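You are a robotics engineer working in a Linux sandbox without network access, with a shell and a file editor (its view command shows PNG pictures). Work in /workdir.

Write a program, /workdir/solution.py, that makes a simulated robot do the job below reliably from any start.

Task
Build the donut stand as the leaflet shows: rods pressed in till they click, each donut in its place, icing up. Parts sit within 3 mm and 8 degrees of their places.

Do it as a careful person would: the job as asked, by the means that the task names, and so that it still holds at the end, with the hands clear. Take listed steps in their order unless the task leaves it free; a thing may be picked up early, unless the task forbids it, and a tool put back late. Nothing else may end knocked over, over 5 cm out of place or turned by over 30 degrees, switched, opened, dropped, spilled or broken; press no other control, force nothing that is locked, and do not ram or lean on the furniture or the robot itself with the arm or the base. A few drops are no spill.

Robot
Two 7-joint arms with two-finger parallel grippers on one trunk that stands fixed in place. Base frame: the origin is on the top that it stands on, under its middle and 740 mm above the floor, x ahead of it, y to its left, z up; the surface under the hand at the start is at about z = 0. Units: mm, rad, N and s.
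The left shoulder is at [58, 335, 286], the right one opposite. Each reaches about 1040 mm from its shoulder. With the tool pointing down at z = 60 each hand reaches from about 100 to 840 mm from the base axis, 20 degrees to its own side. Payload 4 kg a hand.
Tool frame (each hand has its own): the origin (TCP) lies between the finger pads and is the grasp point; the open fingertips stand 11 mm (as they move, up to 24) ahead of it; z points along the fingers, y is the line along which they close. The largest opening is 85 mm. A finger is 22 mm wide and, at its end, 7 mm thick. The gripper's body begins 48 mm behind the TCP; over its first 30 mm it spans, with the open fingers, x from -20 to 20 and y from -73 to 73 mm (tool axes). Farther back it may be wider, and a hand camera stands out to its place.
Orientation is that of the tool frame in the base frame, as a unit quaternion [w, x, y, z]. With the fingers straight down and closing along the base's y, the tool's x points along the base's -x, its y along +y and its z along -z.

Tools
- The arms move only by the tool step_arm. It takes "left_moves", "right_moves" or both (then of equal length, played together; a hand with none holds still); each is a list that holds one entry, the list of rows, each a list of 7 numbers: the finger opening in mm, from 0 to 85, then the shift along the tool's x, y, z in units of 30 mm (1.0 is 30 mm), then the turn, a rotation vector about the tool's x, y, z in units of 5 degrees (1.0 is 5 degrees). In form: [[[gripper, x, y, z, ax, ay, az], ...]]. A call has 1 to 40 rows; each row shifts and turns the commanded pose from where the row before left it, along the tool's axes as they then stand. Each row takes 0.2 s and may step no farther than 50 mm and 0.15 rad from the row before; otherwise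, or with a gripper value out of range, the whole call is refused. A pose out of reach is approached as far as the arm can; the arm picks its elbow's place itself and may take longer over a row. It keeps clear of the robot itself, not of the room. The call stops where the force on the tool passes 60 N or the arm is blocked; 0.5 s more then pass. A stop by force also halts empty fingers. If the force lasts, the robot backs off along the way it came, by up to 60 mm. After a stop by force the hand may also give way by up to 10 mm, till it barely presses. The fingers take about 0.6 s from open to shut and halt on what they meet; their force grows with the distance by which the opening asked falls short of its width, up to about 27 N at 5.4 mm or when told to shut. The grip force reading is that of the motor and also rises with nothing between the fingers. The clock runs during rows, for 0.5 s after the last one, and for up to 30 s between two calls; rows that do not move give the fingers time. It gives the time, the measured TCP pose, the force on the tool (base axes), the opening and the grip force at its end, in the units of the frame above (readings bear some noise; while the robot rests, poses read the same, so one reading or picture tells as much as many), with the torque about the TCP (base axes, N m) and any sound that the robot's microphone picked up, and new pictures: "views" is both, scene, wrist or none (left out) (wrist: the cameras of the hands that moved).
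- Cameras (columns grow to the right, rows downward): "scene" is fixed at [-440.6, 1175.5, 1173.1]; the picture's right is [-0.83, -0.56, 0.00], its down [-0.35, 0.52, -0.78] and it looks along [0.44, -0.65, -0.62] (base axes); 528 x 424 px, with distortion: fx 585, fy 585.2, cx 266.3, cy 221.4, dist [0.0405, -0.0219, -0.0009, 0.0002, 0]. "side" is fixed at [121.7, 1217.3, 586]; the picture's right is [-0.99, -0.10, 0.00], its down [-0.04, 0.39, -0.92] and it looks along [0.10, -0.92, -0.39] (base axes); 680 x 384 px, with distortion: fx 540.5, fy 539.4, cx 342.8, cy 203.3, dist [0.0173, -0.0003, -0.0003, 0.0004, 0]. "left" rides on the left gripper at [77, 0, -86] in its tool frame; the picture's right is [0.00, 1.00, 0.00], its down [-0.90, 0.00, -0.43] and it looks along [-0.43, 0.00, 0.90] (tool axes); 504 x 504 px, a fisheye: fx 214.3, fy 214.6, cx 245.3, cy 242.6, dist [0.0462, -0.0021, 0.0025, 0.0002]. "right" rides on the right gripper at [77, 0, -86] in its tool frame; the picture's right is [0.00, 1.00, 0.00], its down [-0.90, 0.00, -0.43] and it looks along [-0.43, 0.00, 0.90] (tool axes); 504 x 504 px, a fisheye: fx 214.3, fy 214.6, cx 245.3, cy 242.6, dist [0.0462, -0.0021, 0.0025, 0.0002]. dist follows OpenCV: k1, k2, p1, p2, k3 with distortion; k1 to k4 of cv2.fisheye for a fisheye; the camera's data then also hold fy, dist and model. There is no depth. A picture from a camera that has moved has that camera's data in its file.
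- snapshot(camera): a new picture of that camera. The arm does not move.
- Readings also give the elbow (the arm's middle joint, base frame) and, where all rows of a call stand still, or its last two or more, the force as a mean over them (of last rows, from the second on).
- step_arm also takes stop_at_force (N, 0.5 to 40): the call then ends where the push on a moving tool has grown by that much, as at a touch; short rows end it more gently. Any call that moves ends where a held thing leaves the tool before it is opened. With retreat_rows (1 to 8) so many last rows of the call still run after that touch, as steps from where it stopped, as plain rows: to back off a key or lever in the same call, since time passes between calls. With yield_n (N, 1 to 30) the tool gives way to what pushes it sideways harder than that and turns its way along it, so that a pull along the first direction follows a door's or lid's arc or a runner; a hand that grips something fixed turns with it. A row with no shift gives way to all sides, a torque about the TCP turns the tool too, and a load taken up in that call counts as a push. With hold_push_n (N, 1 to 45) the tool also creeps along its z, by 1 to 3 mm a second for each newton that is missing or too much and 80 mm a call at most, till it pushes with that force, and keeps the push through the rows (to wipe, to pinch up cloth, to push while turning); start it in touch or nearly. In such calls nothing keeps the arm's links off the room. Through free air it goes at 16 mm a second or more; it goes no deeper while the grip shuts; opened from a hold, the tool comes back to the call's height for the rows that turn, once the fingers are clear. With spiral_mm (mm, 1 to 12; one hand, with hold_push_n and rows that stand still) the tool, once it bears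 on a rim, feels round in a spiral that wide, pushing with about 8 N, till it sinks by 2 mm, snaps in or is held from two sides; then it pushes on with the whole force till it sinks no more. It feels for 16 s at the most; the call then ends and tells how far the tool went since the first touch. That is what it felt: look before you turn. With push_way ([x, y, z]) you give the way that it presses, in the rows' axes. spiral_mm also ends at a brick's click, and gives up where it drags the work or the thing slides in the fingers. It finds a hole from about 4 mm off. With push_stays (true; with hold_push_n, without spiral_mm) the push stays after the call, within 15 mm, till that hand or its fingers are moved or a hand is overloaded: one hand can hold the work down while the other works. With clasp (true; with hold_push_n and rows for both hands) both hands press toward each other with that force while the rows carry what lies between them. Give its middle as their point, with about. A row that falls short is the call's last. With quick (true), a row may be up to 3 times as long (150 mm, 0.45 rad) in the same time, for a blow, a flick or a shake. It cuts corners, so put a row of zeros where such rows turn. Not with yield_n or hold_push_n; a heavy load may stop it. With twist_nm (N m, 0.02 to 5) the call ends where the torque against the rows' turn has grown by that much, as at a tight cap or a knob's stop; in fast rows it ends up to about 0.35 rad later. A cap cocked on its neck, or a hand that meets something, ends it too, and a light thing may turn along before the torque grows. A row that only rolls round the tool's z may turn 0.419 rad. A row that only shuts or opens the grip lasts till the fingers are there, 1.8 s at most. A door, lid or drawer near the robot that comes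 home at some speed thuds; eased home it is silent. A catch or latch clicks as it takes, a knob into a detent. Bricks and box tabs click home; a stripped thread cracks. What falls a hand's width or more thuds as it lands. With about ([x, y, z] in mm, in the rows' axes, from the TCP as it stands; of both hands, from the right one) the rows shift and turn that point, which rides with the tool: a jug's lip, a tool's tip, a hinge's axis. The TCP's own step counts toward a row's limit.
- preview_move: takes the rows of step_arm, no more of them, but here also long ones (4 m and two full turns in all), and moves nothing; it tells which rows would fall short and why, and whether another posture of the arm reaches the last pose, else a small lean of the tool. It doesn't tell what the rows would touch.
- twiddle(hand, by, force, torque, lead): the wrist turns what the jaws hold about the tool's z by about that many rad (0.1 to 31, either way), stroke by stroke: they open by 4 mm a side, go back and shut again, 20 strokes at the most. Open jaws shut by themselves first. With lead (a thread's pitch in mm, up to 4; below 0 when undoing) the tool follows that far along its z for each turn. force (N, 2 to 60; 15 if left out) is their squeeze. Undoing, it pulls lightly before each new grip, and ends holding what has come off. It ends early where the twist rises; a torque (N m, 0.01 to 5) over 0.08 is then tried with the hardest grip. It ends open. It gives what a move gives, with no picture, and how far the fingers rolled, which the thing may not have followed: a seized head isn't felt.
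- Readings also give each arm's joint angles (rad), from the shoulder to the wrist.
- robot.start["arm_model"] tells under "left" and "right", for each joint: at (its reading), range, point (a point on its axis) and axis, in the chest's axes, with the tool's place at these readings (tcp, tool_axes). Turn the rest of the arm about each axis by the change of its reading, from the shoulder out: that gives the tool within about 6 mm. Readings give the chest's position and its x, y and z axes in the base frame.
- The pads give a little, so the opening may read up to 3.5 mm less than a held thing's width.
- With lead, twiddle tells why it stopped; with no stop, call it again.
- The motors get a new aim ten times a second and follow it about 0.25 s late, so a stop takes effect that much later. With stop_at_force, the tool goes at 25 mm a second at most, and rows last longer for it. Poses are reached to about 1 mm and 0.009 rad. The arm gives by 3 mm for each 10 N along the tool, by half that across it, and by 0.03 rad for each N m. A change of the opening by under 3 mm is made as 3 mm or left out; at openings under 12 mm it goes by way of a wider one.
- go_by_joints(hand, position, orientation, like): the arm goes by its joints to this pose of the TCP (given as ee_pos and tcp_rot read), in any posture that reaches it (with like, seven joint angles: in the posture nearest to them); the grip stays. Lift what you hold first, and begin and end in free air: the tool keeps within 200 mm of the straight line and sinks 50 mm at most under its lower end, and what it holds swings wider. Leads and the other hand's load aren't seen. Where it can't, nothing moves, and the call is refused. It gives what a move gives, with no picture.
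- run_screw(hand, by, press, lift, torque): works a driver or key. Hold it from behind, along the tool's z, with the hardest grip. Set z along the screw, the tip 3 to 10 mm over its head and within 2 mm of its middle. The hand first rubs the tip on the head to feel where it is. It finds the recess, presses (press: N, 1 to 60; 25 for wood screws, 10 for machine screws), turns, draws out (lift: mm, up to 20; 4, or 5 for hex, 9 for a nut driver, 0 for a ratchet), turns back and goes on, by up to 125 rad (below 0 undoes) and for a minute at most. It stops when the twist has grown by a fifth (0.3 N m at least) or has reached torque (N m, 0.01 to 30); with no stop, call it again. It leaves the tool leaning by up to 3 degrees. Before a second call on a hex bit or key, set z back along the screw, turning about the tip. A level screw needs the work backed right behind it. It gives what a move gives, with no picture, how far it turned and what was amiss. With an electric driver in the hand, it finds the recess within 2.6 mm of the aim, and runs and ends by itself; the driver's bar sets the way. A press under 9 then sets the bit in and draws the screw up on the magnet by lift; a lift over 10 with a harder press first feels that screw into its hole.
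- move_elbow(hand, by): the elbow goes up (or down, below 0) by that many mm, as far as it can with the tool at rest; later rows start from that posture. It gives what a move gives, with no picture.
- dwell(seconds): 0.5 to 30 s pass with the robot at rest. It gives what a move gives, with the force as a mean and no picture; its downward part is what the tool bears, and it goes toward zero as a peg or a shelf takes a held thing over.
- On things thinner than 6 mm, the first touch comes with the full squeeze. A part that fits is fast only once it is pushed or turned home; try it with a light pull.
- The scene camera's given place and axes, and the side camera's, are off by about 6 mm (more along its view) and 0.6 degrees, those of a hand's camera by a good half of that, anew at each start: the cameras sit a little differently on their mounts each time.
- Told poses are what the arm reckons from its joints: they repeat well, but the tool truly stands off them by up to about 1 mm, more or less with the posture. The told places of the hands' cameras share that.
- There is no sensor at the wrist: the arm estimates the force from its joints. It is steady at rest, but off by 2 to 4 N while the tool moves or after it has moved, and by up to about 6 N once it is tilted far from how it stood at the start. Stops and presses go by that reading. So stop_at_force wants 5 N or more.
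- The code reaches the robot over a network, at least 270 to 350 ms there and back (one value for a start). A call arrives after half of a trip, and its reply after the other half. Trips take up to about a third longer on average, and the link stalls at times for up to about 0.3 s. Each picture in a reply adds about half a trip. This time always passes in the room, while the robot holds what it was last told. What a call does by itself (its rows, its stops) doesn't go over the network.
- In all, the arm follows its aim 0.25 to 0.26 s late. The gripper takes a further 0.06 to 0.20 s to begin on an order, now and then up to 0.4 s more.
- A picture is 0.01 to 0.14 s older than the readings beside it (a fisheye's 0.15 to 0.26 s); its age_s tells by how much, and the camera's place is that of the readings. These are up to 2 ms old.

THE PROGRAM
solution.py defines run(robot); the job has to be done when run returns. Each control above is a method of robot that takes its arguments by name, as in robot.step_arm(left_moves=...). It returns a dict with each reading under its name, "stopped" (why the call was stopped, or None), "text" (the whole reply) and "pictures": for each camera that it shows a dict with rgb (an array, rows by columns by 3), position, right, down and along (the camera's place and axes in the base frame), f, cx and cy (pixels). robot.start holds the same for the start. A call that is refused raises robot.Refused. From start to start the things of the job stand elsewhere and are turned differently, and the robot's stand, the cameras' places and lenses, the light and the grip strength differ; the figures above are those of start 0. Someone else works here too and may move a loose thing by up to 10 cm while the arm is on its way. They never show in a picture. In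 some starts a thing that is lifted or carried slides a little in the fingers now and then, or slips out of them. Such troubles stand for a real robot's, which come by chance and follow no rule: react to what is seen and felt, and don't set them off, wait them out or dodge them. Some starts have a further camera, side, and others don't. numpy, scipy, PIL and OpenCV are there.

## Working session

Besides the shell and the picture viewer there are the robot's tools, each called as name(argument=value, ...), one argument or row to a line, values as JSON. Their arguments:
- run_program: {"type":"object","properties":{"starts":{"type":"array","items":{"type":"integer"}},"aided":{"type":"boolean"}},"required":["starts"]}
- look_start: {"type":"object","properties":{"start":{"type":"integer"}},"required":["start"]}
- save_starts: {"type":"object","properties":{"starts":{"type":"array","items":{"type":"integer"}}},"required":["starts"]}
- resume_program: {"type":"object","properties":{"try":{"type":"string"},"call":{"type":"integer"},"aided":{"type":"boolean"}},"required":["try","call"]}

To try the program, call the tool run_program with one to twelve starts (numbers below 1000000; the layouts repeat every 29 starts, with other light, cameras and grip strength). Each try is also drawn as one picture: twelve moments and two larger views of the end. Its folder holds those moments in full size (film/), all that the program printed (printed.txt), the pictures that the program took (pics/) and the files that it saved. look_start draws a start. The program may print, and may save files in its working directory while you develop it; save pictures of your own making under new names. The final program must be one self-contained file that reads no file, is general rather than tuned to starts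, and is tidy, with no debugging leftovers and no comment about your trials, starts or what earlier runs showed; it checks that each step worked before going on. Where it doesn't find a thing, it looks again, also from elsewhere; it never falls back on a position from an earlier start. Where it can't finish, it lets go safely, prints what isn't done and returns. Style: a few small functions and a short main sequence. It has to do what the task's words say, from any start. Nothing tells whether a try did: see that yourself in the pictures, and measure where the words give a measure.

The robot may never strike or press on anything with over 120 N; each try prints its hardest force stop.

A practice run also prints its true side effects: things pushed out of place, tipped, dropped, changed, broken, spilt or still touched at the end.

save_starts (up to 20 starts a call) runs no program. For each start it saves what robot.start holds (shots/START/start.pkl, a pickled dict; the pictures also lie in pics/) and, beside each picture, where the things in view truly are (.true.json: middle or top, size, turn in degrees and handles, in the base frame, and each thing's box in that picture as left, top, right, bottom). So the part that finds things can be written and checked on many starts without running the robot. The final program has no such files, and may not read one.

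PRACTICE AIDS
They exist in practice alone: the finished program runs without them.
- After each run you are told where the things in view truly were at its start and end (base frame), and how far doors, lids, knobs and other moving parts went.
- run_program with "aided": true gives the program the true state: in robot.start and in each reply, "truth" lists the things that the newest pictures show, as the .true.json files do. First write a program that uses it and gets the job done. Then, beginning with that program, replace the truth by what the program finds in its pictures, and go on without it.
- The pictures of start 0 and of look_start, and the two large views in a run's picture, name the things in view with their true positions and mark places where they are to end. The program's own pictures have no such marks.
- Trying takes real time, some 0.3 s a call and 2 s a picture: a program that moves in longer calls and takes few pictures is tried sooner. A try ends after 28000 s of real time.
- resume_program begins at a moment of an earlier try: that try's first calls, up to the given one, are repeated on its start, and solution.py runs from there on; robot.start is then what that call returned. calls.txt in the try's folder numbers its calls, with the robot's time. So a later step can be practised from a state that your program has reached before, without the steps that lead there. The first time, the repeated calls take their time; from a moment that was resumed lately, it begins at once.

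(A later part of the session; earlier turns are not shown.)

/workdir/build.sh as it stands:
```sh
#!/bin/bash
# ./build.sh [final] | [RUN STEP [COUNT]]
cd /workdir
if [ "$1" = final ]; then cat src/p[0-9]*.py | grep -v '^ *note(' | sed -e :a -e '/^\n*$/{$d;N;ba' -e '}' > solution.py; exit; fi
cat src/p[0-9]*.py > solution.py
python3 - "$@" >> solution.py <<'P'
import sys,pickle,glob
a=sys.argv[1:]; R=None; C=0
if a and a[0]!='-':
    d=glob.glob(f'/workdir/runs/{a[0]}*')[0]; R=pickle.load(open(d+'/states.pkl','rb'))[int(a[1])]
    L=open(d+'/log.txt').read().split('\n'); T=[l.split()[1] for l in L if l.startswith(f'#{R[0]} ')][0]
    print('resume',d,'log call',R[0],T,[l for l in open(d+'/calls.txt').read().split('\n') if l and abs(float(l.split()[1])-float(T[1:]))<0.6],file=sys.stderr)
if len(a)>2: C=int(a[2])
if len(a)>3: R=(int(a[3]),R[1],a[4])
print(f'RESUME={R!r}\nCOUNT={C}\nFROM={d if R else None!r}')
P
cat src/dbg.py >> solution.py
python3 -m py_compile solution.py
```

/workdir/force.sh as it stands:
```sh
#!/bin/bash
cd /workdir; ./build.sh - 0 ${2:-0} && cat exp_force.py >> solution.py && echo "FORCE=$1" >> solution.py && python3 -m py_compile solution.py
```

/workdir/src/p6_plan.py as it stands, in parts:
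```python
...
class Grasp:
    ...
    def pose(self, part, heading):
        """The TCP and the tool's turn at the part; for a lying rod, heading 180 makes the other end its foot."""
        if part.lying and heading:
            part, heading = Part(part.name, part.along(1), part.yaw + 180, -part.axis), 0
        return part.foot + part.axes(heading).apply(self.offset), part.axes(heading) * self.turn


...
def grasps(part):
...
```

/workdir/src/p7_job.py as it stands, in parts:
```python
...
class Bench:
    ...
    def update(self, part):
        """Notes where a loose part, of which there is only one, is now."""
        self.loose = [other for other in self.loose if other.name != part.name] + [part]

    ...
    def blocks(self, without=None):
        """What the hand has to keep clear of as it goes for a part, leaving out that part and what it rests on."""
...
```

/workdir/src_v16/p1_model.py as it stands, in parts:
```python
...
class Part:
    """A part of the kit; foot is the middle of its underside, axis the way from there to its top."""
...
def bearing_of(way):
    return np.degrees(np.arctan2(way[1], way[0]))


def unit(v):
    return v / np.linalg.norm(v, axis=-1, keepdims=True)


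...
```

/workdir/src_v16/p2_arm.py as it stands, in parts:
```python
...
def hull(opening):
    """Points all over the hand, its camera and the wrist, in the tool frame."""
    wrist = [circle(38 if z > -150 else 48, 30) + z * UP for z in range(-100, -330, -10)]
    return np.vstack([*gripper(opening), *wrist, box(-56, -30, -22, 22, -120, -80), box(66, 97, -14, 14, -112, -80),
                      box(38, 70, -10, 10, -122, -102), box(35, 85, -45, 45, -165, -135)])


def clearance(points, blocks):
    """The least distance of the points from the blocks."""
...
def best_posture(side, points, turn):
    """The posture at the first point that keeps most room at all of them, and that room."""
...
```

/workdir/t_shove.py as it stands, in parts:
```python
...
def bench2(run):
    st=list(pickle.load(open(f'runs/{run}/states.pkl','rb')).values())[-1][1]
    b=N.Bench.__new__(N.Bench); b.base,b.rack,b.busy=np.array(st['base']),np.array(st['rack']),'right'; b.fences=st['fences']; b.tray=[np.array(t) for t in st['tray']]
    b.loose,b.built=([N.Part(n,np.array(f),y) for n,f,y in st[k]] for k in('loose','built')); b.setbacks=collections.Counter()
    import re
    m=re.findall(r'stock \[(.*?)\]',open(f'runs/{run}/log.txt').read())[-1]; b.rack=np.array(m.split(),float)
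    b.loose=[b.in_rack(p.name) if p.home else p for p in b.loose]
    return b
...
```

```bash
cd /workdir && ./build.sh - 0 0; cat > t_fin2.py <<'E'
from t_shove import *
for m,ax,yaw in (((198.5,-433.6,18.5),(.62,-.74,-.27),0),((183.4,-438.6,14),(.66,-.72,-.21),0)):
    b=bench2('065_start176'); ax=N.unit(np.array(ax)); part=N.Part('rose',np.array(m)-11*ax,N.bearing_of(ax),ax); b.update(part)
    for g in N.grasps(part):
        low,turn=g.pose(part,0); B=b.blocks(part); pts=low+3*N.UP+turn.apply(N.hull(g.opening)); cl=[N.clearance(pts,[k]) for k in B]
        print(g.pitch,g.twist,low,'room',[round(N.best_posture(s,[low+200*N.UP,low],turn)[1],2) for s in N.SIGN],'gap',round(min(cl),1),np.array(B[np.argmin(cl)]))
E
python3 t_fin2.py
```

```text
45 0 [ 211. -448.   28.] room [np.float64(-5.24), np.float64(0.09)] gap 0.0 [ 300. -721.    0.  500.  200.    0.  120.]
55 0 [ 208. -445.   30.] room [np.float64(-4.78), np.float64(0.13)] gap 0.0 [ 300. -721.    0.  500.  200.    0.  120.]
35 0 [ 213. -451.   25.] room [np.float64(-5.74), np.float64(0.06)] gap 0.0 [ 300. -721.    0.  500.  200.    0.  120.]
70 0 [ 204. -440.   33.] room [np.float64(-3.96), np.float64(0.17)] gap 0.0 [ 300. -721.    0.  500.  200.    0.  120.]
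90 0 [ 201. -436.   32.] room [np.float64(-2.65), np.float64(0.14)] gap 7.6 [ 300. -721.    0.  500.  200.    0.  120.]
90 180 [ 201. -436.   32.] room [np.float64(-2.65), np.float64(0.14)] gap 0.0 [ 300. -721.    0.  500.  200.    0.  120.]
110 0 [ 198. -433.   35.] room [np.float64(-1.17), np.float64(-1.08)] gap 11.9 [  60 -330    0    0    0   56  400]
110 180 [ 198. -433.   35.] room [np.float64(-1.17), np.float64(-1.08)] gap 9.6 [ 300. -721.    0.  500.  200.    0.  120.]
125 0 [ 194. -428.   37.] room [np.float64(0.05), np.float64(-2.05)] gap -33.5 [  60 -330    0    0    0   56  400]
125 180 [ 194. -428.   37.] room [np.float64(0.05), np.float64(-2.05)] gap -33.5 [  60 -330    0    0    0   56  400]
90 0 [ 206. -443.   29.] room [np.float64(-2.76), np.float64(0.21)] gap 0.9 [ 300. -721.    0.  500.  200.    0.  120.]
90 180 [ 206. -443.   29.] room [np.float64(-2.76), np.float64(0.24)] gap 0.0 [ 300. -721.    0.  500.  200.    0.  120.]
90 0 [ 195. -430.   34.] room [np.float64(-2.54), np.float64(0.04)] gap 2.9 [ 261. -270.  288.  104.  114.    0.   20.]
90 180 [ 195. -430.   34.] room [np.float64(-2.54), np.float64(0.07)] gap 0.0 [ 300. -721.    0.  500.  200.    0.  120.]
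45 0 [ 196. -452.   25.] room [np.float64(-5.0), np.float64(0.09)] gap 0.0 [ 300. -726.    0.  500.  200.    0.  120.]
55 0 [ 193. -449.   27.] room [np.float64(-4.54), np.float64(0.11)] gap 0.0 [ 300. -726.    0.  500.  200.    0.  120.]
35 0 [ 198. -455.   22.] room [np.float64(-5.51), np.float64(0.05)] gap 0.0 [ 300. -726.    0.  500.  200.    0.  120.]
70 0 [ 189. -444.   29.] room [np.float64(-3.7), np.float64(0.13)] gap 0.0 [ 300. -726.    0.  500.  200.    0.  120.]
90 0 [ 185. -441.   27.] room [np.float64(-2.38), np.float64(-0.18)] gap 10.5 [ 261. -270.  288.  104.  114.    0.   20.]
90 180 [ 185. -441.   27.] room [np.float64(-2.38), np.float64(-0.14)] gap 0.0 [ 300. -726.    0.  500.  200.    0.  120.]
110 0 [ 183. -438.   31.] room [np.float64(-0.93), np.float64(-1.44)] gap -5.1 [  60 -330    0    0    0   56  400]
110 180 [ 183. -438.   31.] room [np.float64(-0.93), np.float64(-1.44)] gap 11.3 [ 261. -270.  288.  104.  114.    0.   20.]
125 0 [ 178. -433.   32.] room [np.float64(0.24), np.float64(-2.46)] gap -53.2 [  60 -330    0    0    0   56  400]
125 180 [ 178. -433.   32.] room [np.float64(0.24), np.float64(-2.46)] gap -53.2 [  60 -330    0    0    0   56  400]
90 0 [ 191. -447.   25.] room [np.float64(-2.49), np.float64(-0.08)] gap 7.2 [ 300. -726.    0.  500.  200.    0.  120.]
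90 180 [ 191. -447.   25.] room [np.float64(-2.49), np.float64(-0.04)] gap 0.0 [ 300. -726.    0.  500.  200.    0.  120.]
90 0 [ 179. -434.   29.] room [np.float64(-2.27), np.float64(-0.28)] gap 2.6 [ 261. -270.  288.  104.  114.    0.   20.]
90 180 [ 179. -434.   29.] room [np.float64(-2.27), np.float64(-0.24)] gap 0.0 [ 300. -726.    0.  500.  200.    0.  120.]
```

```bash
cd /workdir && ./build.sh 065_start176 15 1 939 right; awk '$2>1779 && $2<1790' runs/065_start176/calls.txt
```

```text
930 1780.0 s step_arm
931 1781.6 s dwell
932 1783.2 s step_arm
933 1784.5 s step_arm
934 1785.9 s step_arm
935 1787.1 s step_armresume /workdir/runs/065_start176 log call 866 t1630 ['860 1629.9 s step_arm']
```

resume_program(
  try="065_start176",
  call=933,
)

```text
start 176: the program ran to its end; ended at 1973 s after 78 calls; force stops 0; side effects: none; picture: runs/066_start176/film.png
truly, at the start (base frame, mm): marble base middle [228.0, 44.0, 12.0], turned -29.0 degrees; oak disc middle [265.0, -191.0, 26.0], turned -73.0 degrees; strawberry ring donut middle [294.0, 405.0, 18.0], turned -133.0 degrees; vanilla ring donut middle [372.0, 399.0, 18.0], turned -86.0 degrees; chocolate ring donut middle [215.0, 411.0, 18.0], turned -39.0 degrees; horseshoe finial middle [200.0, -216.0, 52.0], turned -73.0 degrees; oak disc middle [287.0, -262.0, 26.0], turned -73.0 degrees; chocolate ring donut middle [209.0, 332.0, 18.0], turned 149.0 degrees; strawberry ring donut middle [288.0, 326.0, 18.0], turned -164.0 degrees; vanilla ring donut middle [367.0, 320.0, 18.0], turned -117.0 degrees; strawberry ring donut middle [282.0, 247.0, 18.0], turned -70.0 degrees; trophy finial middle [221.0, -283.0, 51.0], turned -73.0 degrees; oak disc middle [310.0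, -334.0, 26.0], turned -73.0 degrees; vanilla ring donut middle [361.0, 242.0, 18.0], turned 118.0 degrees; chocolate ring donut middle [203.0, 253.0, 18.0], turned 165.0 degrees; rose finial middle [242.0, -350.0, 51.0], turned -73.0 degrees
truly, at the end (base frame, mm): marble base middle [228.0, 44.0, 12.0], turned -29.0 degrees; oak disc middle [153.0, 105.0, 30.0], turned 7.0 degrees; strawberry ring donut middle [236.0, 57.0, 126.0], turned -103.0 degrees; vanilla ring donut middle [236.0, 58.0, 100.0], turned -16.0 degrees; chocolate ring donut middle [153.0, 103.0, 74.0], turned -135.0 degrees; horseshoe finial middle [199.0, -217.0, 52.0], turned -73.0 degrees; oak disc middle [318.0, 12.0, 30.0], turned -174.0 degrees; chocolate ring donut middle [327.0, -45.0, 37.0], turned 143.0 degrees; strawberry ring donut middle [237.0, 58.0, 74.0], turned -97.0 degrees; vanilla ring donut middle [153.0, 107.0, 48.0], turned -45.0 degrees; strawberry ring donut middle [430.0, -31.0, 13.0], turned -96.0 degrees; trophy finial middle [220.0, -283.0, 51.0], turned -73.0 degrees; oak disc middle [236.0, 58.0, 29.0], turned 95.0 degrees; vanilla ring donut middle [319.0, 11.0, 48.0], turned 169.0 degrees; chocolate ring donut middle [237.0, 57.0, 48.0], turned -147.0 degrees; rose finial middle [318.0, 11.0, 126.0], turned -30.0 degrees
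The donut stand is built.
```

```bash
cd /workdir && ./force.sh "{'finial':1,'sign':1}" 0; tail -1 solution.py
```

```text
FORCE={'finial':1,'sign':1}
```

run_program(
  starts=[178,179,180,181,182,183,184,185],
  aided=true,
)

```text
start 178: the program ran to its end; ended at 2142 s after 1089 calls; force stops 0; side effects: none; picture: runs/067_start178/film.png
truly, at the start (base frame, mm): marble base middle [233.0, -538.0, 12.0], turned 19.0 degrees; oak disc middle [317.0, -779.0, 26.0], turned -119.0 degrees; strawberry ring donut middle [302.0, -199.0, 18.0], turned -124.0 degrees; vanilla ring donut middle [381.0, -192.0, 18.0], turned -77.0 degrees; chocolate ring donut middle [224.0, -206.0, 18.0], turned -30.0 degrees; horseshoe finial middle [253.0, -749.0, 52.0], turned -119.0 degrees; oak disc middle [281.0, -844.0, 26.0], turned -119.0 degrees; chocolate ring donut middle [231.0, -285.0, 18.0], turned 158.0 degrees; strawberry ring donut middle [310.0, -278.0, 18.0], turned -155.0 degrees; vanilla ring donut middle [388.0, -270.0, 18.0], turned -108.0 degrees; strawberry ring donut middle [317.0, -356.0, 18.0], turned -61.0 degrees; trophy finial middle [219.0, -811.0, 51.0], turned -119.0 degrees; oak disc middle [245.0, -910.0, 26.0], turned -119.0 degrees; vanilla ring donut middle [396.0, -349.0, 18.0], turned 127.0 degrees; chocolate ring donut middle [238.0, -363.0, 18.0], turned 174.0 degrees; rose finial middle [185.0, -872.0, 51.0], turned -119.0 degrees
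truly, at the end (base frame, mm): marble base middle [233.0, -538.0, 12.0], turned 19.0 degrees; oak disc middle [138.0, -553.0, 30.0], turned 96.0 degrees; strawberry ring donut middle [228.0, -522.0, 126.0], turned -64.0 degrees; vanilla ring donut middle [318.0, -494.0, 48.0], turned -117.0 degrees; chocolate ring donut middle [138.0, -554.0, 100.0], turned -56.0 degrees; horseshoe finial middle [138.0, -554.0, 153.0], turned 19.0 degrees; oak disc middle [227.0, -523.0, 29.0], turned -145.0 degrees; chocolate ring donut middle [317.0, -490.0, 74.0], turned -123.0 degrees; strawberry ring donut middle [228.0, -522.0, 74.0], turned 125.0 degrees; vanilla ring donut middle [138.0, -553.0, 74.0], turned 29.0 degrees; strawberry ring donut middle [138.0, -554.0, 48.0], turned -43.0 degrees; trophy finial middle [228.0, -523.0, 178.0], turned 19.0 degrees; oak disc middle [318.0, -491.0, 30.0], turned -78.0 degrees; vanilla ring donut middle [229.0, -522.0, 100.0], turned 145.0 degrees; chocolate ring donut middle [228.0, -522.0, 48.0], turned 133.0 degrees; rose finial middle [318.0, -492.0, 126.0], turned 19.0 degrees
The rose (right): forced drop.
The sign (slot): forced drop.
The sign (slot): the fingers missed it.
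The donut stand is built.

start 179: the program ran to its end; ended at 1781 s after 957 calls; force stops 0; side effects: none; picture: runs/067_start179/film.png
truly, at the start (base frame, mm): marble base middle [236.0, -374.0, 12.0], turned 88.0 degrees; oak disc middle [271.0, -606.0, 26.0], turned -99.0 degrees; strawberry ring donut middle [242.0, 9.0, 18.0], turned -134.0 degrees; vanilla ring donut middle [321.0, 3.0, 18.0], turned -87.0 degrees; chocolate ring donut middle [163.0, 15.0, 18.0], turned -40.0 degrees; horseshoe finial middle [201.0, -599.0, 52.0], turned -99.0 degrees; oak disc middle [259.0, -680.0, 26.0], turned -99.0 degrees; chocolate ring donut middle [157.0, -64.0, 18.0], turned 148.0 degrees; strawberry ring donut middle [236.0, -70.0, 18.0], turned -165.0 degrees; vanilla ring donut middle [315.0, -76.0, 18.0], turned -118.0 degrees; strawberry ring donut middle [230.0, -149.0, 18.0], turned -71.0 degrees; trophy finial middle [189.0, -668.0, 51.0], turned -99.0 degrees; oak disc middle [247.0, -754.0, 26.0], turned -99.0 degrees; vanilla ring donut middle [308.0, -155.0, 18.0], turned 117.0 degrees; chocolate ring donut middle [151.0, -142.0, 18.0], turned 164.0 degrees; rose finial middle [178.0, -738.0, 51.0], turned -99.0 degrees
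truly, at the end (base frame, mm): marble base middle [236.0, -374.0, 12.0], turned 88.0 degrees; oak disc middle [223.0, -278.0, 30.0], turned -35.0 degrees; strawberry ring donut middle [217.0, -468.0, 48.0], turned 134.0 degrees; vanilla ring donut middle [220.0, -373.0, 100.0], turned -19.0 degrees; chocolate ring donut middle [217.0, -469.0, 100.0], turned -147.0 degrees; horseshoe finial middle [217.0, -468.0, 153.0], turned 87.0 degrees; oak disc middle [219.0, -373.0, 29.0], turned 165.0 degrees; chocolate ring donut middle [219.0, -374.0, 48.0], turned 176.0 degrees; strawberry ring donut middle [219.0, -374.0, 74.0], turned 162.0 degrees; vanilla ring donut middle [217.0, -469.0, 74.0], turned 172.0 degrees; strawberry ring donut middle [219.0, -373.0, 126.0], turned 117.0 degrees; trophy finial middle [220.0, -373.0, 178.0], turned 88.0 degrees; oak disc middle [217.0, -468.0, 30.0], turned -134.0 degrees; vanilla ring donut middle [222.0, -277.0, 48.0], turned -135.0 degrees; chocolate ring donut middle [223.0, -277.0, 74.0], turned -127.0 degrees; rose finial middle [222.0, -278.0, 126.0], turned 89.0 degrees
The chocolate (middle): it is not where it should be.
The trophy (middle): forced drop.
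The sign slipped above its place.
The donut stand is built.

start 180: the program ran to its end; ended at 2869 s after 1327 calls; force stops 0; side effects: none; picture: runs/067_start180/film.png
truly, at the start (base frame, mm): marble base middle [193.0, 34.0, 12.0], turned -116.0 degrees; oak disc middle [314.0, -196.0, 26.0], turned -85.0 degrees; strawberry ring donut middle [304.0, 424.0, 18.0], turned -130.0 degrees; vanilla ring donut middle [383.0, 423.0, 18.0], turned -83.0 degrees; chocolate ring donut middle [225.0, 426.0, 18.0], turned -36.0 degrees; horseshoe finial middle [244.0, -207.0, 52.0], turned -85.0 degrees; oak disc middle [320.0, -271.0, 26.0], turned -85.0 degrees; chocolate ring donut middle [223.0, 347.0, 18.0], turned 152.0 degrees; strawberry ring donut middle [302.0, 345.0, 18.0], turned -161.0 degrees; vanilla ring donut middle [381.0, 344.0, 18.0], turned -114.0 degrees; strawberry ring donut middle [301.0, 266.0, 18.0], turned -67.0 degrees; trophy finial middle [250.0, -276.0, 51.0], turned -85.0 degrees; oak disc middle [326.0, -345.0, 26.0], turned -85.0 degrees; vanilla ring donut middle [380.0, 265.0, 18.0], turned 121.0 degrees; chocolate ring donut middle [222.0, 268.0, 18.0], turned 168.0 degrees; rose finial middle [256.0, -347.0, 51.0], turned -85.0 degrees
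truly, at the end (base frame, mm): marble base middle [193.0, 34.0, 12.0], turned -116.0 degrees; oak disc middle [249.0, 113.0, 30.0], turned 180.0 degrees; strawberry ring donut middle [208.0, 25.0, 126.0], turned -85.0 degrees; vanilla ring donut middle [207.0, 24.0, 100.0], turned -119.0 degrees; chocolate ring donut middle [249.0, 111.0, 100.0], turned -12.0 degrees; horseshoe finial middle [249.0, 113.0, 153.0], turned -116.0 degrees; oak disc middle [208.0, 27.0, 29.0], turned -140.0 degrees; chocolate ring donut middle [167.0, -60.0, 74.0], turned -162.0 degrees; strawberry ring donut middle [207.0, 26.0, 74.0], turned -135.0 degrees; vanilla ring donut middle [250.0, 111.0, 74.0], turned 171.0 degrees; strawberry ring donut middle [249.0, 112.0, 48.0], turned -64.0 degrees; trophy finial middle [207.0, 27.0, 178.0], turned -116.0 degrees; oak disc middle [167.0, -58.0, 30.0], turned -120.0 degrees; vanilla ring donut middle [168.0, -61.0, 48.0], turned -137.0 degrees; chocolate ring donut middle [208.0, 26.0, 48.0], turned -108.0 degrees; rose finial middle [166.0, -59.0, 126.0], turned -116.0 degrees
The chocolate (middle): it is not between the fingers.
The horseshoe slipped above its place.
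The horseshoe (left): it is not in its place.
The horseshoe (left): the fingers missed it.
The horseshoe (left): it does not come free.
The sign (slot): forced drop.
The donut stand is built.

start 181: the program ran to its end; ended at 1846 s after 930 calls; force stops 0; side effects: none; picture: runs/067_start181/film.png
truly, at the start (base frame, mm): marble base middle [253.0, 38.0, 12.0], turned 71.0 degrees; oak disc middle [351.0, -211.0, 26.0], turned -107.0 degrees; strawberry ring donut middle [320.0, 414.0, 18.0], turned -129.0 degrees; vanilla ring donut middle [399.0, 414.0, 18.0], turned -82.0 degrees; chocolate ring donut middle [241.0, 414.0, 18.0], turned -35.0 degrees; horseshoe finial middle [282.0, -195.0, 52.0], turned -107.0 degrees; oak disc middle [329.0, -282.0, 26.0], turned -107.0 degrees; chocolate ring donut middle [241.0, 335.0, 18.0], turned 153.0 degrees; strawberry ring donut middle [320.0, 335.0, 18.0], turned -160.0 degrees; vanilla ring donut middle [399.0, 335.0, 18.0], turned -113.0 degrees; strawberry ring donut middle [320.0, 256.0, 18.0], turned -66.0 degrees; trophy finial middle [262.0, -262.0, 51.0], turned -107.0 degrees; oak disc middle [307.0, -354.0, 26.0], turned -107.0 degrees; vanilla ring donut middle [399.0, 256.0, 18.0], turned 122.0 degrees; chocolate ring donut middle [241.0, 256.0, 18.0], turned 169.0 degrees; rose finial middle [241.0, -329.0, 51.0], turned -107.0 degrees
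truly, at the end (base frame, mm): marble base middle [253.0, 38.0, 12.0], turned 71.0 degrees; oak disc middle [269.0, 132.0, 30.0], turned -100.0 degrees; strawberry ring donut middle [240.0, 42.0, 126.0], turned -97.0 degrees; vanilla ring donut middle [237.0, 44.0, 100.0], turned 69.0 degrees; chocolate ring donut middle [207.0, -48.0, 100.0], turned -5.0 degrees; horseshoe finial middle [208.0, -47.0, 153.0], turned 71.0 degrees; oak disc middle [238.0, 43.0, 29.0], turned -173.0 degrees; chocolate ring donut middle [268.0, 132.0, 74.0], turned 26.0 degrees; strawberry ring donut middle [239.0, 43.0, 74.0], turned -92.0 degrees; vanilla ring donut middle [207.0, -45.0, 74.0], turned 36.0 degrees; strawberry ring donut middle [208.0, -47.0, 48.0], turned 104.0 degrees; trophy finial middle [231.0, 45.0, 184.0], turned 74.0 degrees; oak disc middle [207.0, -47.0, 30.0], turned -154.0 degrees; vanilla ring donut middle [269.0, 132.0, 48.0], turned 112.0 degrees; chocolate ring donut middle [237.0, 45.0, 48.0], turned 9.0 degrees; rose finial middle [270.0, 133.0, 126.0], turned 71.0 degrees
The rose slipped above its place.
The sign (slot): forced drop.
The donut stand is built.

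start 182: the program ran to its end; ended at 3116 s after 1380 calls; force stops 0; side effects: none; picture: runs/067_start182/film.png
truly, at the start (base frame, mm): marble base middle [318.0, 101.0, 12.0], turned -89.0 degrees; oak disc middle [266.0, -162.0, 26.0], turned -77.0 degrees; strawberry ring donut middle [309.0, 467.0, 18.0], turned -127.0 degrees; vanilla ring donut middle [388.0, 470.0, 18.0], turned -80.0 degrees; chocolate ring donut middle [230.0, 465.0, 18.0], turned -33.0 degrees; horseshoe finial middle [199.0, -183.0, 52.0], turned -77.0 degrees; oak disc middle [283.0, -235.0, 26.0], turned -77.0 degrees; chocolate ring donut middle [232.0, 386.0, 18.0], turned 155.0 degrees; strawberry ring donut middle [311.0, 388.0, 18.0], turned -158.0 degrees; vanilla ring donut middle [390.0, 391.0, 18.0], turned -111.0 degrees; strawberry ring donut middle [314.0, 309.0, 18.0], turned -64.0 degrees; trophy finial middle [215.0, -251.0, 51.0], turned -77.0 degrees; oak disc middle [300.0, -308.0, 26.0], turned -77.0 degrees; vanilla ring donut middle [393.0, 312.0, 18.0], turned 124.0 degrees; chocolate ring donut middle [235.0, 307.0, 18.0], turned 171.0 degrees; rose finial middle [231.0, -320.0, 51.0], turned -77.0 degrees
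truly, at the end (base frame, mm): marble base middle [318.0, 101.0, 12.0], turned -89.0 degrees; oak disc middle [332.0, 196.0, 30.0], turned 174.0 degrees; strawberry ring donut middle [326.0, -151.0, 33.0], turned -140.0 degrees; vanilla ring donut middle [337.0, 8.0, 48.0], turned 12.0 degrees; chocolate ring donut middle [333.0, 197.0, 100.0], turned 18.0 degrees; horseshoe finial middle [199.0, -183.0, 52.0], turned -77.0 degrees; oak disc middle [336.0, 6.0, 30.0], turned -86.0 degrees; chocolate ring donut middle [335.0, 7.0, 74.0], turned -56.0 degrees; strawberry ring donut middle [333.0, 101.0, 74.0], turned 91.0 degrees; vanilla ring donut middle [331.0, 195.0, 74.0], turned 178.0 degrees; strawberry ring donut middle [332.0, 199.0, 48.0], turned -21.0 degrees; trophy finial middle [215.0, -251.0, 51.0], turned -77.0 degrees; oak disc middle [333.0, 101.0, 30.0], turned -85.0 degrees; vanilla ring donut middle [333.0, 101.0, 100.0], turned -103.0 degrees; chocolate ring donut middle [334.0, 102.0, 48.0], turned -78.0 degrees; rose finial middle [231.0, -320.0, 51.0], turned -77.0 degrees
The strawberry (left): it is not in its place.
The strawberry (middle): it is not to be seen, or no hand has room at it.
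The strawberry (middle): it is not to be seen, or no hand has room at it.
The strawberry (middle): it is not to be seen, or no hand has room at it.
The strawberry (middle): it is not to be seen, or no hand has room at it.
GAVE UP strawberry
The donut stand is built.

start 183: the program ran to its end; ended at 3419 s after 1450 calls; force stops 0; side effects: none; picture: runs/067_start183/film.png
truly, at the start (base frame, mm): marble base middle [268.0, -34.0, 12.0], turned -159.0 degrees; oak disc middle [353.0, -244.0, 26.0], turned -87.0 degrees; strawberry ring donut middle [300.0, 306.0, 18.0], turned -132.0 degrees; vanilla ring donut middle [378.0, 302.0, 18.0], turned -85.0 degrees; chocolate ring donut middle [221.0, 310.0, 18.0], turned -38.0 degrees; horseshoe finial middle [284.0, -252.0, 52.0], turned -87.0 degrees; oak disc middle [357.0, -319.0, 26.0], turned -87.0 degrees; chocolate ring donut middle [216.0, 231.0, 18.0], turned 150.0 degrees; strawberry ring donut middle [295.0, 227.0, 18.0], turned -163.0 degrees; vanilla ring donut middle [374.0, 223.0, 18.0], turned -116.0 degrees; strawberry ring donut middle [291.0, 148.0, 18.0], turned -69.0 degrees; trophy finial middle [287.0, -322.0, 51.0], turned -87.0 degrees; oak disc middle [360.0, -394.0, 26.0], turned -87.0 degrees; vanilla ring donut middle [370.0, 144.0, 18.0], turned 119.0 degrees; chocolate ring donut middle [212.0, 152.0, 18.0], turned 166.0 degrees; rose finial middle [290.0, -392.0, 51.0], turned -87.0 degrees
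truly, at the end (base frame, mm): marble base middle [268.0, -34.0, 12.0], turned -159.0 degrees; oak disc middle [362.0, -14.0, 30.0], turned 177.0 degrees; strawberry ring donut middle [273.0, -50.0, 126.0], turned 129.0 degrees; vanilla ring donut middle [273.0, -49.0, 100.0], turned 174.0 degrees; chocolate ring donut middle [362.0, -16.0, 100.0], turned -17.0 degrees; horseshoe finial middle [362.0, -14.0, 153.0], turned -158.0 degrees; oak disc middle [273.0, -49.0, 29.0], turned -143.0 degrees; chocolate ring donut middle [185.0, -84.0, 74.0], turned 71.0 degrees; strawberry ring donut middle [274.0, -50.0, 74.0], turned 59.0 degrees; vanilla ring donut middle [363.0, -15.0, 74.0], turned -115.0 degrees; strawberry ring donut middle [362.0, -15.0, 48.0], turned 109.0 degrees; trophy finial middle [273.0, -49.0, 178.0], turned -159.0 degrees; oak disc middle [185.0, -84.0, 30.0], turned -24.0 degrees; vanilla ring donut middle [183.0, -85.0, 48.0], turned -58.0 degrees; chocolate ring donut middle [274.0, -49.0, 48.0], turned -110.0 degrees; rose finial middle [184.0, -84.0, 126.0], turned -159.0 degrees
The strawberry (middle): it is not where it should be.
The rose (right): forced drop.
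The sign (slot): forced drop.
The sign (slot): it does not come free.
The sign (slot): it does not come free.
The sign (slot): it does not come free.
The sign (slot): it does not come free.
GAVE UP sign
The donut stand is built.

start 184: the program ran to its end; ended at 2344 s after 1136 calls; force stops 0; side effects: none; picture: runs/067_start184/film.png
truly, at the start (base frame, mm): marble base middle [258.0, 35.0, 12.0], turned -67.0 degrees; oak disc middle [290.0, -206.0, 26.0], turned -68.0 degrees; strawberry ring donut middle [304.0, 426.0, 18.0], turned -131.0 degrees; vanilla ring donut middle [382.0, 423.0, 18.0], turned -84.0 degrees; chocolate ring donut middle [225.0, 428.0, 18.0], turned -37.0 degrees; horseshoe finial middle [227.0, -236.0, 52.0], turned -68.0 degrees; oak disc middle [318.0, -275.0, 26.0], turned -68.0 degrees; chocolate ring donut middle [222.0, 349.0, 18.0], turned 151.0 degrees; strawberry ring donut middle [301.0, 347.0, 18.0], turned -162.0 degrees; vanilla ring donut middle [380.0, 344.0, 18.0], turned -115.0 degrees; strawberry ring donut middle [299.0, 268.0, 18.0], turned -68.0 degrees; trophy finial middle [253.0, -301.0, 51.0], turned -68.0 degrees; oak disc middle [346.0, -345.0, 26.0], turned -68.0 degrees; vanilla ring donut middle [378.0, 266.0, 18.0], turned 120.0 degrees; chocolate ring donut middle [220.0, 270.0, 18.0], turned 167.0 degrees; rose finial middle [279.0, -366.0, 51.0], turned -68.0 degrees
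truly, at the end (base frame, mm): marble base middle [258.0, 35.0, 12.0], turned -67.0 degrees; oak disc middle [235.0, 129.0, 30.0], turned 27.0 degrees; strawberry ring donut middle [273.0, 41.0, 126.0], turned -56.0 degrees; vanilla ring donut middle [274.0, 40.0, 100.0], turned -11.0 degrees; chocolate ring donut middle [235.0, 127.0, 100.0], turned -2.0 degrees; horseshoe finial middle [235.0, 129.0, 153.0], turned -67.0 degrees; oak disc middle [310.0, -46.0, 30.0], turned -135.0 degrees; chocolate ring donut middle [311.0, -46.0, 74.0], turned -179.0 degrees; strawberry ring donut middle [274.0, 41.0, 74.0], turned -128.0 degrees; vanilla ring donut middle [235.0, 130.0, 74.0], turned 119.0 degrees; strawberry ring donut middle [235.0, 128.0, 48.0], turned -60.0 degrees; trophy finial middle [272.0, 41.0, 178.0], turned -67.0 degrees; oak disc middle [273.0, 41.0, 29.0], turned 123.0 degrees; vanilla ring donut middle [311.0, -47.0, 48.0], turned -148.0 degrees; chocolate ring donut middle [274.0, 43.0, 48.0], turned 15.0 degrees; rose finial middle [310.0, -46.0, 126.0], turned -67.0 degrees
The rose (right): forced drop.
The sign (slot): forced drop.
The sign (slot): the fingers missed it.
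The sign (slot): it slipped out of the fingers.
The sign (slot): the fingers missed it.
The sign (slot): the fingers missed it.
GAVE UP sign
The donut stand is built.

start 185: the program ran to its end; ended at 3137 s after 1419 calls; force stops 0; side effects: none; picture: runs/067_start185/film.png
truly, at the start (base frame, mm): marble base middle [237.0, -30.0, 12.0], turned 34.0 degrees; oak disc middle [292.0, -250.0, 26.0], turned -101.0 degrees; strawberry ring donut middle [270.0, 353.0, 18.0], turned -121.0 degrees; vanilla ring donut middle [349.0, 363.0, 18.0], turned -74.0 degrees; chocolate ring donut middle [192.0, 342.0, 18.0], turned -27.0 degrees; horseshoe finial middle [222.0, -242.0, 52.0], turned -101.0 degrees; oak disc middle [278.0, -324.0, 26.0], turned -101.0 degrees; chocolate ring donut middle [202.0, 264.0, 18.0], turned 161.0 degrees; strawberry ring donut middle [281.0, 274.0, 18.0], turned -152.0 degrees; vanilla ring donut middle [359.0, 285.0, 18.0], turned -105.0 degrees; strawberry ring donut middle [291.0, 196.0, 18.0], turned -58.0 degrees; trophy finial middle [209.0, -311.0, 51.0], turned -101.0 degrees; oak disc middle [264.0, -398.0, 26.0], turned -101.0 degrees; vanilla ring donut middle [370.0, 207.0, 18.0], turned 130.0 degrees; chocolate ring donut middle [213.0, 185.0, 18.0], turned 177.0 degrees; rose finial middle [196.0, -380.0, 51.0], turned -101.0 degrees
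truly, at the end (base frame, mm): marble base middle [237.0, -30.0, 12.0], turned 34.0 degrees; oak disc middle [307.0, 37.0, 30.0], turned 61.0 degrees; strawberry ring donut middle [151.0, -70.0, 48.0], turned -44.0 degrees; vanilla ring donut middle [307.0, 37.0, 48.0], turned -26.0 degrees; chocolate ring donut middle [150.0, -69.0, 100.0], turned -14.0 degrees; horseshoe finial middle [150.0, -71.0, 153.0], turned 34.0 degrees; oak disc middle [228.0, -16.0, 29.0], turned -10.0 degrees; chocolate ring donut middle [307.0, 37.0, 74.0], turned 134.0 degrees; strawberry ring donut middle [230.0, -16.0, 126.0], turned -137.0 degrees; vanilla ring donut middle [230.0, -17.0, 100.0], turned -32.0 degrees; strawberry ring donut middle [228.0, -17.0, 74.0], turned -5.0 degrees; trophy finial middle [229.0, -17.0, 178.0], turned 34.0 degrees; oak disc middle [151.0, -70.0, 30.0], turned -150.0 degrees; vanilla ring donut middle [150.0, -70.0, 74.0], turned -72.0 degrees; chocolate ring donut middle [228.0, -17.0, 48.0], turned -47.0 degrees; rose finial middle [307.0, 37.0, 126.0], turned 35.0 degrees
The vanilla (middle): it is not where it should be.
The rose (right): forced drop.
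The sign (slot): forced drop.
The sign (slot): the fingers missed it.
The sign (slot): it does not come free.
The sign (slot): it does not come free.
The sign (slot): it does not come free.
GAVE UP sign
The donut stand is built.
```

```bash
cd /workdir && ls runs | tail -12 && wc -l src/*.py && cat runs/067_start181/log.txt | cut -c1-220 | tail -90
```

```text
065_start175
065_start176
065_start177
066_start176
067_start178
067_start179
067_start180
067_start181
067_start182
067_start183
067_start184
067_start185
   72 src/dbg.py
  133 src/p1_model.py
  245 src/p2_arm.py
   56 src/p3_picture.py
  100 src/p4_find.py
  141 src/p5_edges.py
  122 src/p5b_fallen.py
  157 src/p6_plan.py
  205 src/p7_job.py
  386 src/p8_hand.py
  346 src/p9_main.py
 1963 total
#855 t1671  . step r 360.7 -313.5 100.0 F -3.1 0.8 -1.4 w 84.60 0.00 1.2 0.9 0.7 2.0 0.3 0.9 -2.3 e532 
#856 t1672  . step r 360.6 -313.1 110.5 F -2.9 0.1 -3.1 w 85.00 0.10 1.2 0.9 0.7 2.0 0.3 0.9 -2.3 e541 
#857 t1674  . step r 360.9 -312.9 110.5 F -3.1 0.4 -3.3 w 85.00 0.10 1.2 0.9 0.7 2.0 0.3 0.9 -2.3 e541 
#858 t1674  . step r 360.9 -312.7 95.7 F -2.8 1.0 0.1 w 84.60 0.10 1.2 0.9 0.7 2.0 0.3 0.9 -2.3 e529 
#859 t1676  . step r 360.8 -313.0 80.6 F -3.2 2.5 -1.2 w 84.60 0.10 1.2 1.0 0.7 2.0 0.2 0.9 -2.4 e516 
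#860 t1678  . step r 361.1 -312.7 48.1 F -1.9 1.7 -1.3 w 84.60 0.20 1.2 1.1 0.7 2.0 0.2 0.8 -2.4 e487 
#861 t1681  . step r 361.1 -313.0 35.2 F -2.4 2.6 2.9 w 85.00 0.60 1.2 1.1 0.7 2.0 0.2 0.8 -2.4 e476 
#862 t1683  . step r 361.1 -311.6 38.6 F -2.9 6.1 12.1 w 69.80 32.20 1.2 1.1 0.7 2.0 0.2 0.8 -2.4 e478 
#863 t1685  . dwel r 361.1 -311.7 38.6 F -2.8 5.9 11.9 w 69.80 32.80 1.2 1.1 0.7 2.0 0.2 0.8 -2.4 e478 
#863 t1685 grip 69.80 32.80 [0.27 1.05 -1.97]
#864 t1687  . step r 360.2 -313.3 58.6 F -2.5 2.2 -3.9 w 69.80 32.80 1.2 1.0 0.7 2.0 0.2 0.9 -2.4 e498 
#865 t1688  . step r 360.9 -313.4 93.6 F -2.5 1.6 -3.1 w 69.80 32.00 1.2 0.9 0.7 2.0 0.3 0.9 -2.4 e527 
#866 t1690  . step r 360.7 -313.9 311.7 F -2.4 2.1 -3.2 w 69.80 33.00 1.4 0.5 0.9 1.9 0.5 1.4 -2.2 e657 
#866 t1690 set 270 1.02
#867 t1699  . go_b r 229.7 -252.4 311.7 F -1.1 -1.1 0.1 w 69.80 32.30 -0.9 0.4 -1.2 1.9 -0.1 1.6 -0.7 e682 
#868 t1699  . preview every row is in reach
#869 t1702  . step r 229.7 -252.2 103.4 F -3.3 0.7 2.6 w 69.80 32.70 -0.6 0.8 -0.9 2.2 0.3 1.0 -0.9 e592 
#870 t1703  . step r 227.4 -251.6 104.8 F -3.3 0.6 0.8 w 69.80 32.40 -0.6 0.8 -0.9 2.2 0.3 1.0 -0.9 e594 
#871 t1703 picture 116
#871 t1703 rack [0.14 0.49 0.34] 1.00
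#872 t1705  . step r 227.5 -251.3 72.1 F -3.2 -0.2 1.6 w 69.80 32.50 -0.5 0.8 -0.8 2.2 0.3 0.9 -0.9 e572 
#873 t1709  . step r 228.8 -251.5 51.8 F -2.6 0.1 1.8 w 69.80 32.70 -0.5 0.9 -0.8 2.2 0.4 0.9 -0.9 e555 
#874 t1712  . step r 229.0 -251.3 47.4 F -3.5 -0.4 3.0 w 69.80 31.90 -0.5 0.9 -0.8 2.2 0.4 0.8 -0.9 e552 stopped in row 7 (right hand): the force on the tool changed by as much as was asked
#874 t1712 tried [0.00 0.00 0.00] [-1.11 -0.78 -9.02] 17 [-3.50 -0.40 3.00]
#875 t1713  . step r 229.1 -251.3 47.4 F -3.4 -0.4 2.1 w 84.60 0.10 -0.5 0.9 -0.8 2.2 0.4 0.8 -0.9 e552 
#876 t1715  . step r 228.8 -251.7 62.2 F -2.9 0.2 -0.2 w 84.60 0.10 -0.5 0.9 -0.8 2.2 0.3 0.9 -0.9 e564 
#877 t1716  . step r 228.6 -251.6 104.0 F -2.3 0.7 -0.8 w 84.60 0.10 -0.5 0.8 -0.9 2.2 0.3 1.0 -0.9 e595 
#878 t1718  . step r 230.2 -252.1 310.9 F -1.6 -0.5 0.7 w 84.60 0.10 -0.9 0.4 -1.2 1.9 -0.1 1.6 -0.7 e683 
#879 t1728  . go_b r 378.1 -176.9 290.0 F -2.4 0.6 -0.7 w 84.60 0.00 0.4 0.1 -0.1 1.8 0.0 1.2 2.0 e703 
#880 t1728  . preview every row is in reach
#881 t1730  . step r 378.3 -176.8 185.3 F -1.1 0.9 1.0 w 84.60 0.10 0.4 0.3 -0.1 2.0 0.0 0.9 2.0 e692 
#882 t1730 picture 117
#883 t1732  . step r 250.3 -177.9 184.7 F -0.1 1.1 0.1 w 84.60 0.00 0.5 0.0 -0.2 2.3 0.0 0.8 1.8 e706 
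#884 t1732 picture 118
#885 t1734  . step r 251.0 -305.3 185.1 F -2.3 2.8 0.7 w 84.60 0.00 0.3 -0.1 0.1 2.4 0.0 0.8 2.3 e705 
#886 t1734 picture 119
#887 t1737  . step r 379.1 -304.9 184.9 F -2.9 1.2 0.9 w 84.60 0.20 0.3 0.2 0.2 2.1 -0.1 0.9 2.4 e698 
#888 t1737 picture 120
#889 t1738  . step r 378.9 -305.1 220.9 F -2.1 0.6 -0.3 w 84.60 0.10 0.3 0.1 0.2 2.0 -0.0 1.0 2.4 e703 
#890 t1740  . step r 378.9 -305.0 290.3 F -1.0 1.0 -1.2 w 84.60 0.10 0.3 0.1 0.2 1.9 -0.0 1.2 2.4 e706 
#890 t1740 stray sign 0.32 [214.03 -246.96 36.60] [-0.14 0.01 -0.99] 73.29
#890 t1740 take sign right -20 6 180 0.53
#891 t1750  . step r 378.9 -304.9 290.0 F -0.8 1.2 -1.2 w 16.40 0.10 0.3 0.1 0.2 1.9 -0.0 1.2 2.4 e706 
#892 t1764  . go_b r 223.7 -217.3 323.3 F -1.2 0.8 -0.5 w 16.40 0.00 2.3 0.4 2.0 1.9 -0.1 1.6 -2.2 e676 
#893 t1764  . preview every row is in reach
#894 t1766  . step r 223.8 -217.3 114.5 F -2.0 1.4 0.2 w 16.40 0.00 1.7 0.6 1.2 2.3 -0.4 0.9 -2.0 e629 
#895 t1768  . step r 223.5 -217.3 125.0 F -2.3 2.0 -1.7 w 16.40 0.10 1.7 0.6 1.3 2.3 -0.4 0.9 -2.0 e635 
#896 t1768 picture 121
#896 t1768 rack [-1.09 0.00 0.00] 1.00
#897 t1769  . step r 223.3 -217.4 124.8 F -2.2 2.0 -1.6 w 16.40 0.00 1.7 0.6 1.3 2.3 -0.4 0.9 -2.0 e635 
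#898 t1770  . step r 221.5 -217.7 110.0 F -1.4 2.0 0.7 w 16.40 0.00 1.7 0.6 1.2 2.3 -0.4 0.9 -2.0 e627 
#899 t1771  . step r 222.4 -216.7 95.1 F -2.6 1.7 -0.1 w 16.40 0.10 1.7 0.6 1.2 2.4 -0.5 0.8 -2.0 e618 
#900 t1774  . step r 222.1 -217.3 54.9 F -2.1 1.8 0.3 w 16.40 0.00 1.6 0.7 1.0 2.4 -0.6 0.7 -1.9 e594 
#901 t1776  . step r 222.3 -217.3 55.1 F -1.2 2.0 -0.1 w 5.90 36.00 1.6 0.7 1.0 2.4 -0.6 0.7 -1.9 e594 
#902 t1777  . dwel r 222.2 -217.3 55.1 F -0.9 2.0 -0.2 w 5.90 35.70 1.6 0.7 1.0 2.4 -0.6 0.7 -1.9 e594 
#902 t1777 grip 5.90 35.70 [0.20 -0.26 -0.10]
#903 t1779  . step r 221.1 -217.2 80.6 F -2.9 0.2 -1.6 w 5.90 35.70 1.6 0.7 1.1 2.4 -0.5 0.8 -1.9 e611 
#904 t1780  . step r 222.2 -217.2 116.1 F -1.9 1.7 -1.5 w 5.90 35.50 1.7 0.6 1.3 2.3 -0.4 0.9 -2.0 e631 
#905 t1782  . step r 223.1 -216.7 323.6 F -1.7 1.8 -2.3 w 5.90 35.70 2.4 0.3 2.0 1.9 -0.0 1.6 -2.2 e681 
#905 t1782 set 180 1.50
#906 t1792  . go_b r 291.1 -8.5 323.1 F -1.3 0.0 1.0 w 5.90 35.00 2.4 0.3 1.9 1.9 -0.6 1.1 0.9 e688 
#907 t1792  . preview every row is in reach
#908 t1794  . step r 291.4 -9.1 278.6 F -1.5 0.1 2.3 w 5.90 35.50 2.3 0.3 1.7 2.0 -0.6 1.0 1.0 e691 
#909 t1796  . step r 291.3 -8.4 129.8 F -1.0 0.4 1.8 w 5.90 35.50 1.6 0.4 1.0 2.3 -1.2 0.6 1.5 e662 
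#910 t1796 picture 122
#910 t1796 base [-0.06 -0.61 0.36] 0.95
#911 t1797  . step r 291.5 -8.6 129.8 F -1.4 0.7 1.9 w 5.90 35.50 1.6 0.5 1.0 2.3 -1.2 0.6 1.5 e662 
#912 t1799  . step r 291.9 -9.2 87.2 F -0.7 1.2 1.8 w 5.90 35.20 1.5 0.6 0.9 2.3 -1.4 0.6 1.8 e641 
#913 t1803  . step r 291.7 -8.5 70.1 F 0.1 2.7 2.4 w 5.90 35.30 1.5 0.6 0.9 2.4 -1.6 0.6 1.9 e627 
#914 t1804  . step r 292.4 -8.7 58.5 F 1.1 1.9 3.4 w 5.90 35.70 1.5 0.7 0.9 2.4 -1.6 0.6 2.0 e618 stopped in row 2 (right hand): the force on the tool changed by as much as was asked
#914 t1804 tried [0.00 0.00 0.00] [-0.57 0.38 -16.67] 26.00 [1.10 1.90 3.40]
#915 t1806  . step r 292.4 -8.7 58.4 F 0.4 1.0 3.1 w 16.00 0.10 1.5 0.7 0.9 2.4 -1.6 0.6 2.0 e617 
#916 t1807  . step r 292.1 -9.5 73.8 F -0.5 -0.7 -0.2 w 16.00 0.00 1.5 0.6 0.9 2.4 -1.5 0.6 1.9 e631 
#917 t1810  . step r 291.8 -9.0 278.3 F -1.6 -0.6 1.5 w 16.00 0.00 2.3 0.3 1.7 2.0 -0.6 1.0 1.0 e691 
#918 t1810 picture 123
#918 t1810 base [0.06 -0.18 0.07] 0.93
#919 t1811  . step r 292.0 -9.1 278.7 F -1.7 -0.7 1.7 w 16.00 0.20 2.3 0.3 1.7 2.0 -0.6 1.0 1.0 e691 
#920 t1812  . step r 291.1 -8.6 323.4 F -0.5 -0.6 -0.3 w 16.00 0.10 2.4 0.3 1.9 1.9 -0.5 1.1 0.9 e690 
#920 t1812 take sign right 30 72 90 0.48
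#921 t1815  . step r 291.2 -8.5 323.4 F -0.5 -0.5 0.0 w 85.00 0.00 2.4 0.3 1.9 1.9 -0.5 1.1 0.9 e690 
#922 t1821  . go_b r 306.4 20.0 317.0 F -2.1 1.0 0.8 w 85.00 0.00 0.6 0.5 -0.0 1.3 -0.4 1.6 -0.9 e662 
#923 t1821  . preview every row is in reach
#924 t1823  . step r 306.5 19.7 271.4 F -1.1 0.6 3.2 w 85.00 0.00 0.6 0.5 -0.0 1.4 -0.4 1.5 -0.9 e655 
#925 t1832  . step r 306.6 18.9 52.9 F -3.9 -0.9 2.6 w 85.00 0.10 0.6 0.8 -0.0 1.7 -0.5 1.0 -0.6 e574 
#926 t1834  . step r 306.6 19.3 53.7 F -3.9 -1.0 2.9 w 69.80 36.40 0.6 0.8 -0.0 1.7 -0.5 1.0 -0.6 e574 
#926 t1834 pinch 69.80 36.40 [-3.90 -1.00 2.90]
#927 t1836  . step r 306.6 19.3 53.6 F -4.1 -1.0 2.6 w 85.00 0.20 0.6 0.8 -0.0 1.7 -0.5 1.0 -0.6 e574 
#928 t1838  . step r 306.7 18.9 272.5 F -2.8 1.1 0.2 w 85.00 0.20 0.6 0.5 -0.0 1.5 -0.4 1.5 -0.9 e656 
#929 t1839  . step r 307.5 18.9 317.1 F -2.3 -0.2 -0.1 w 85.00 0.10 0.6 0.5 -0.0 1.4 -0.4 1.6 -0.9 e662 
#930 t1846  . go_b r 149.9 -819.6 350.6 F -0.2 1.9 -0.7 w 85.00 0.00 -1.4 0.5 0.0 1.1 -0.0 1.6 0.2 e664 
```

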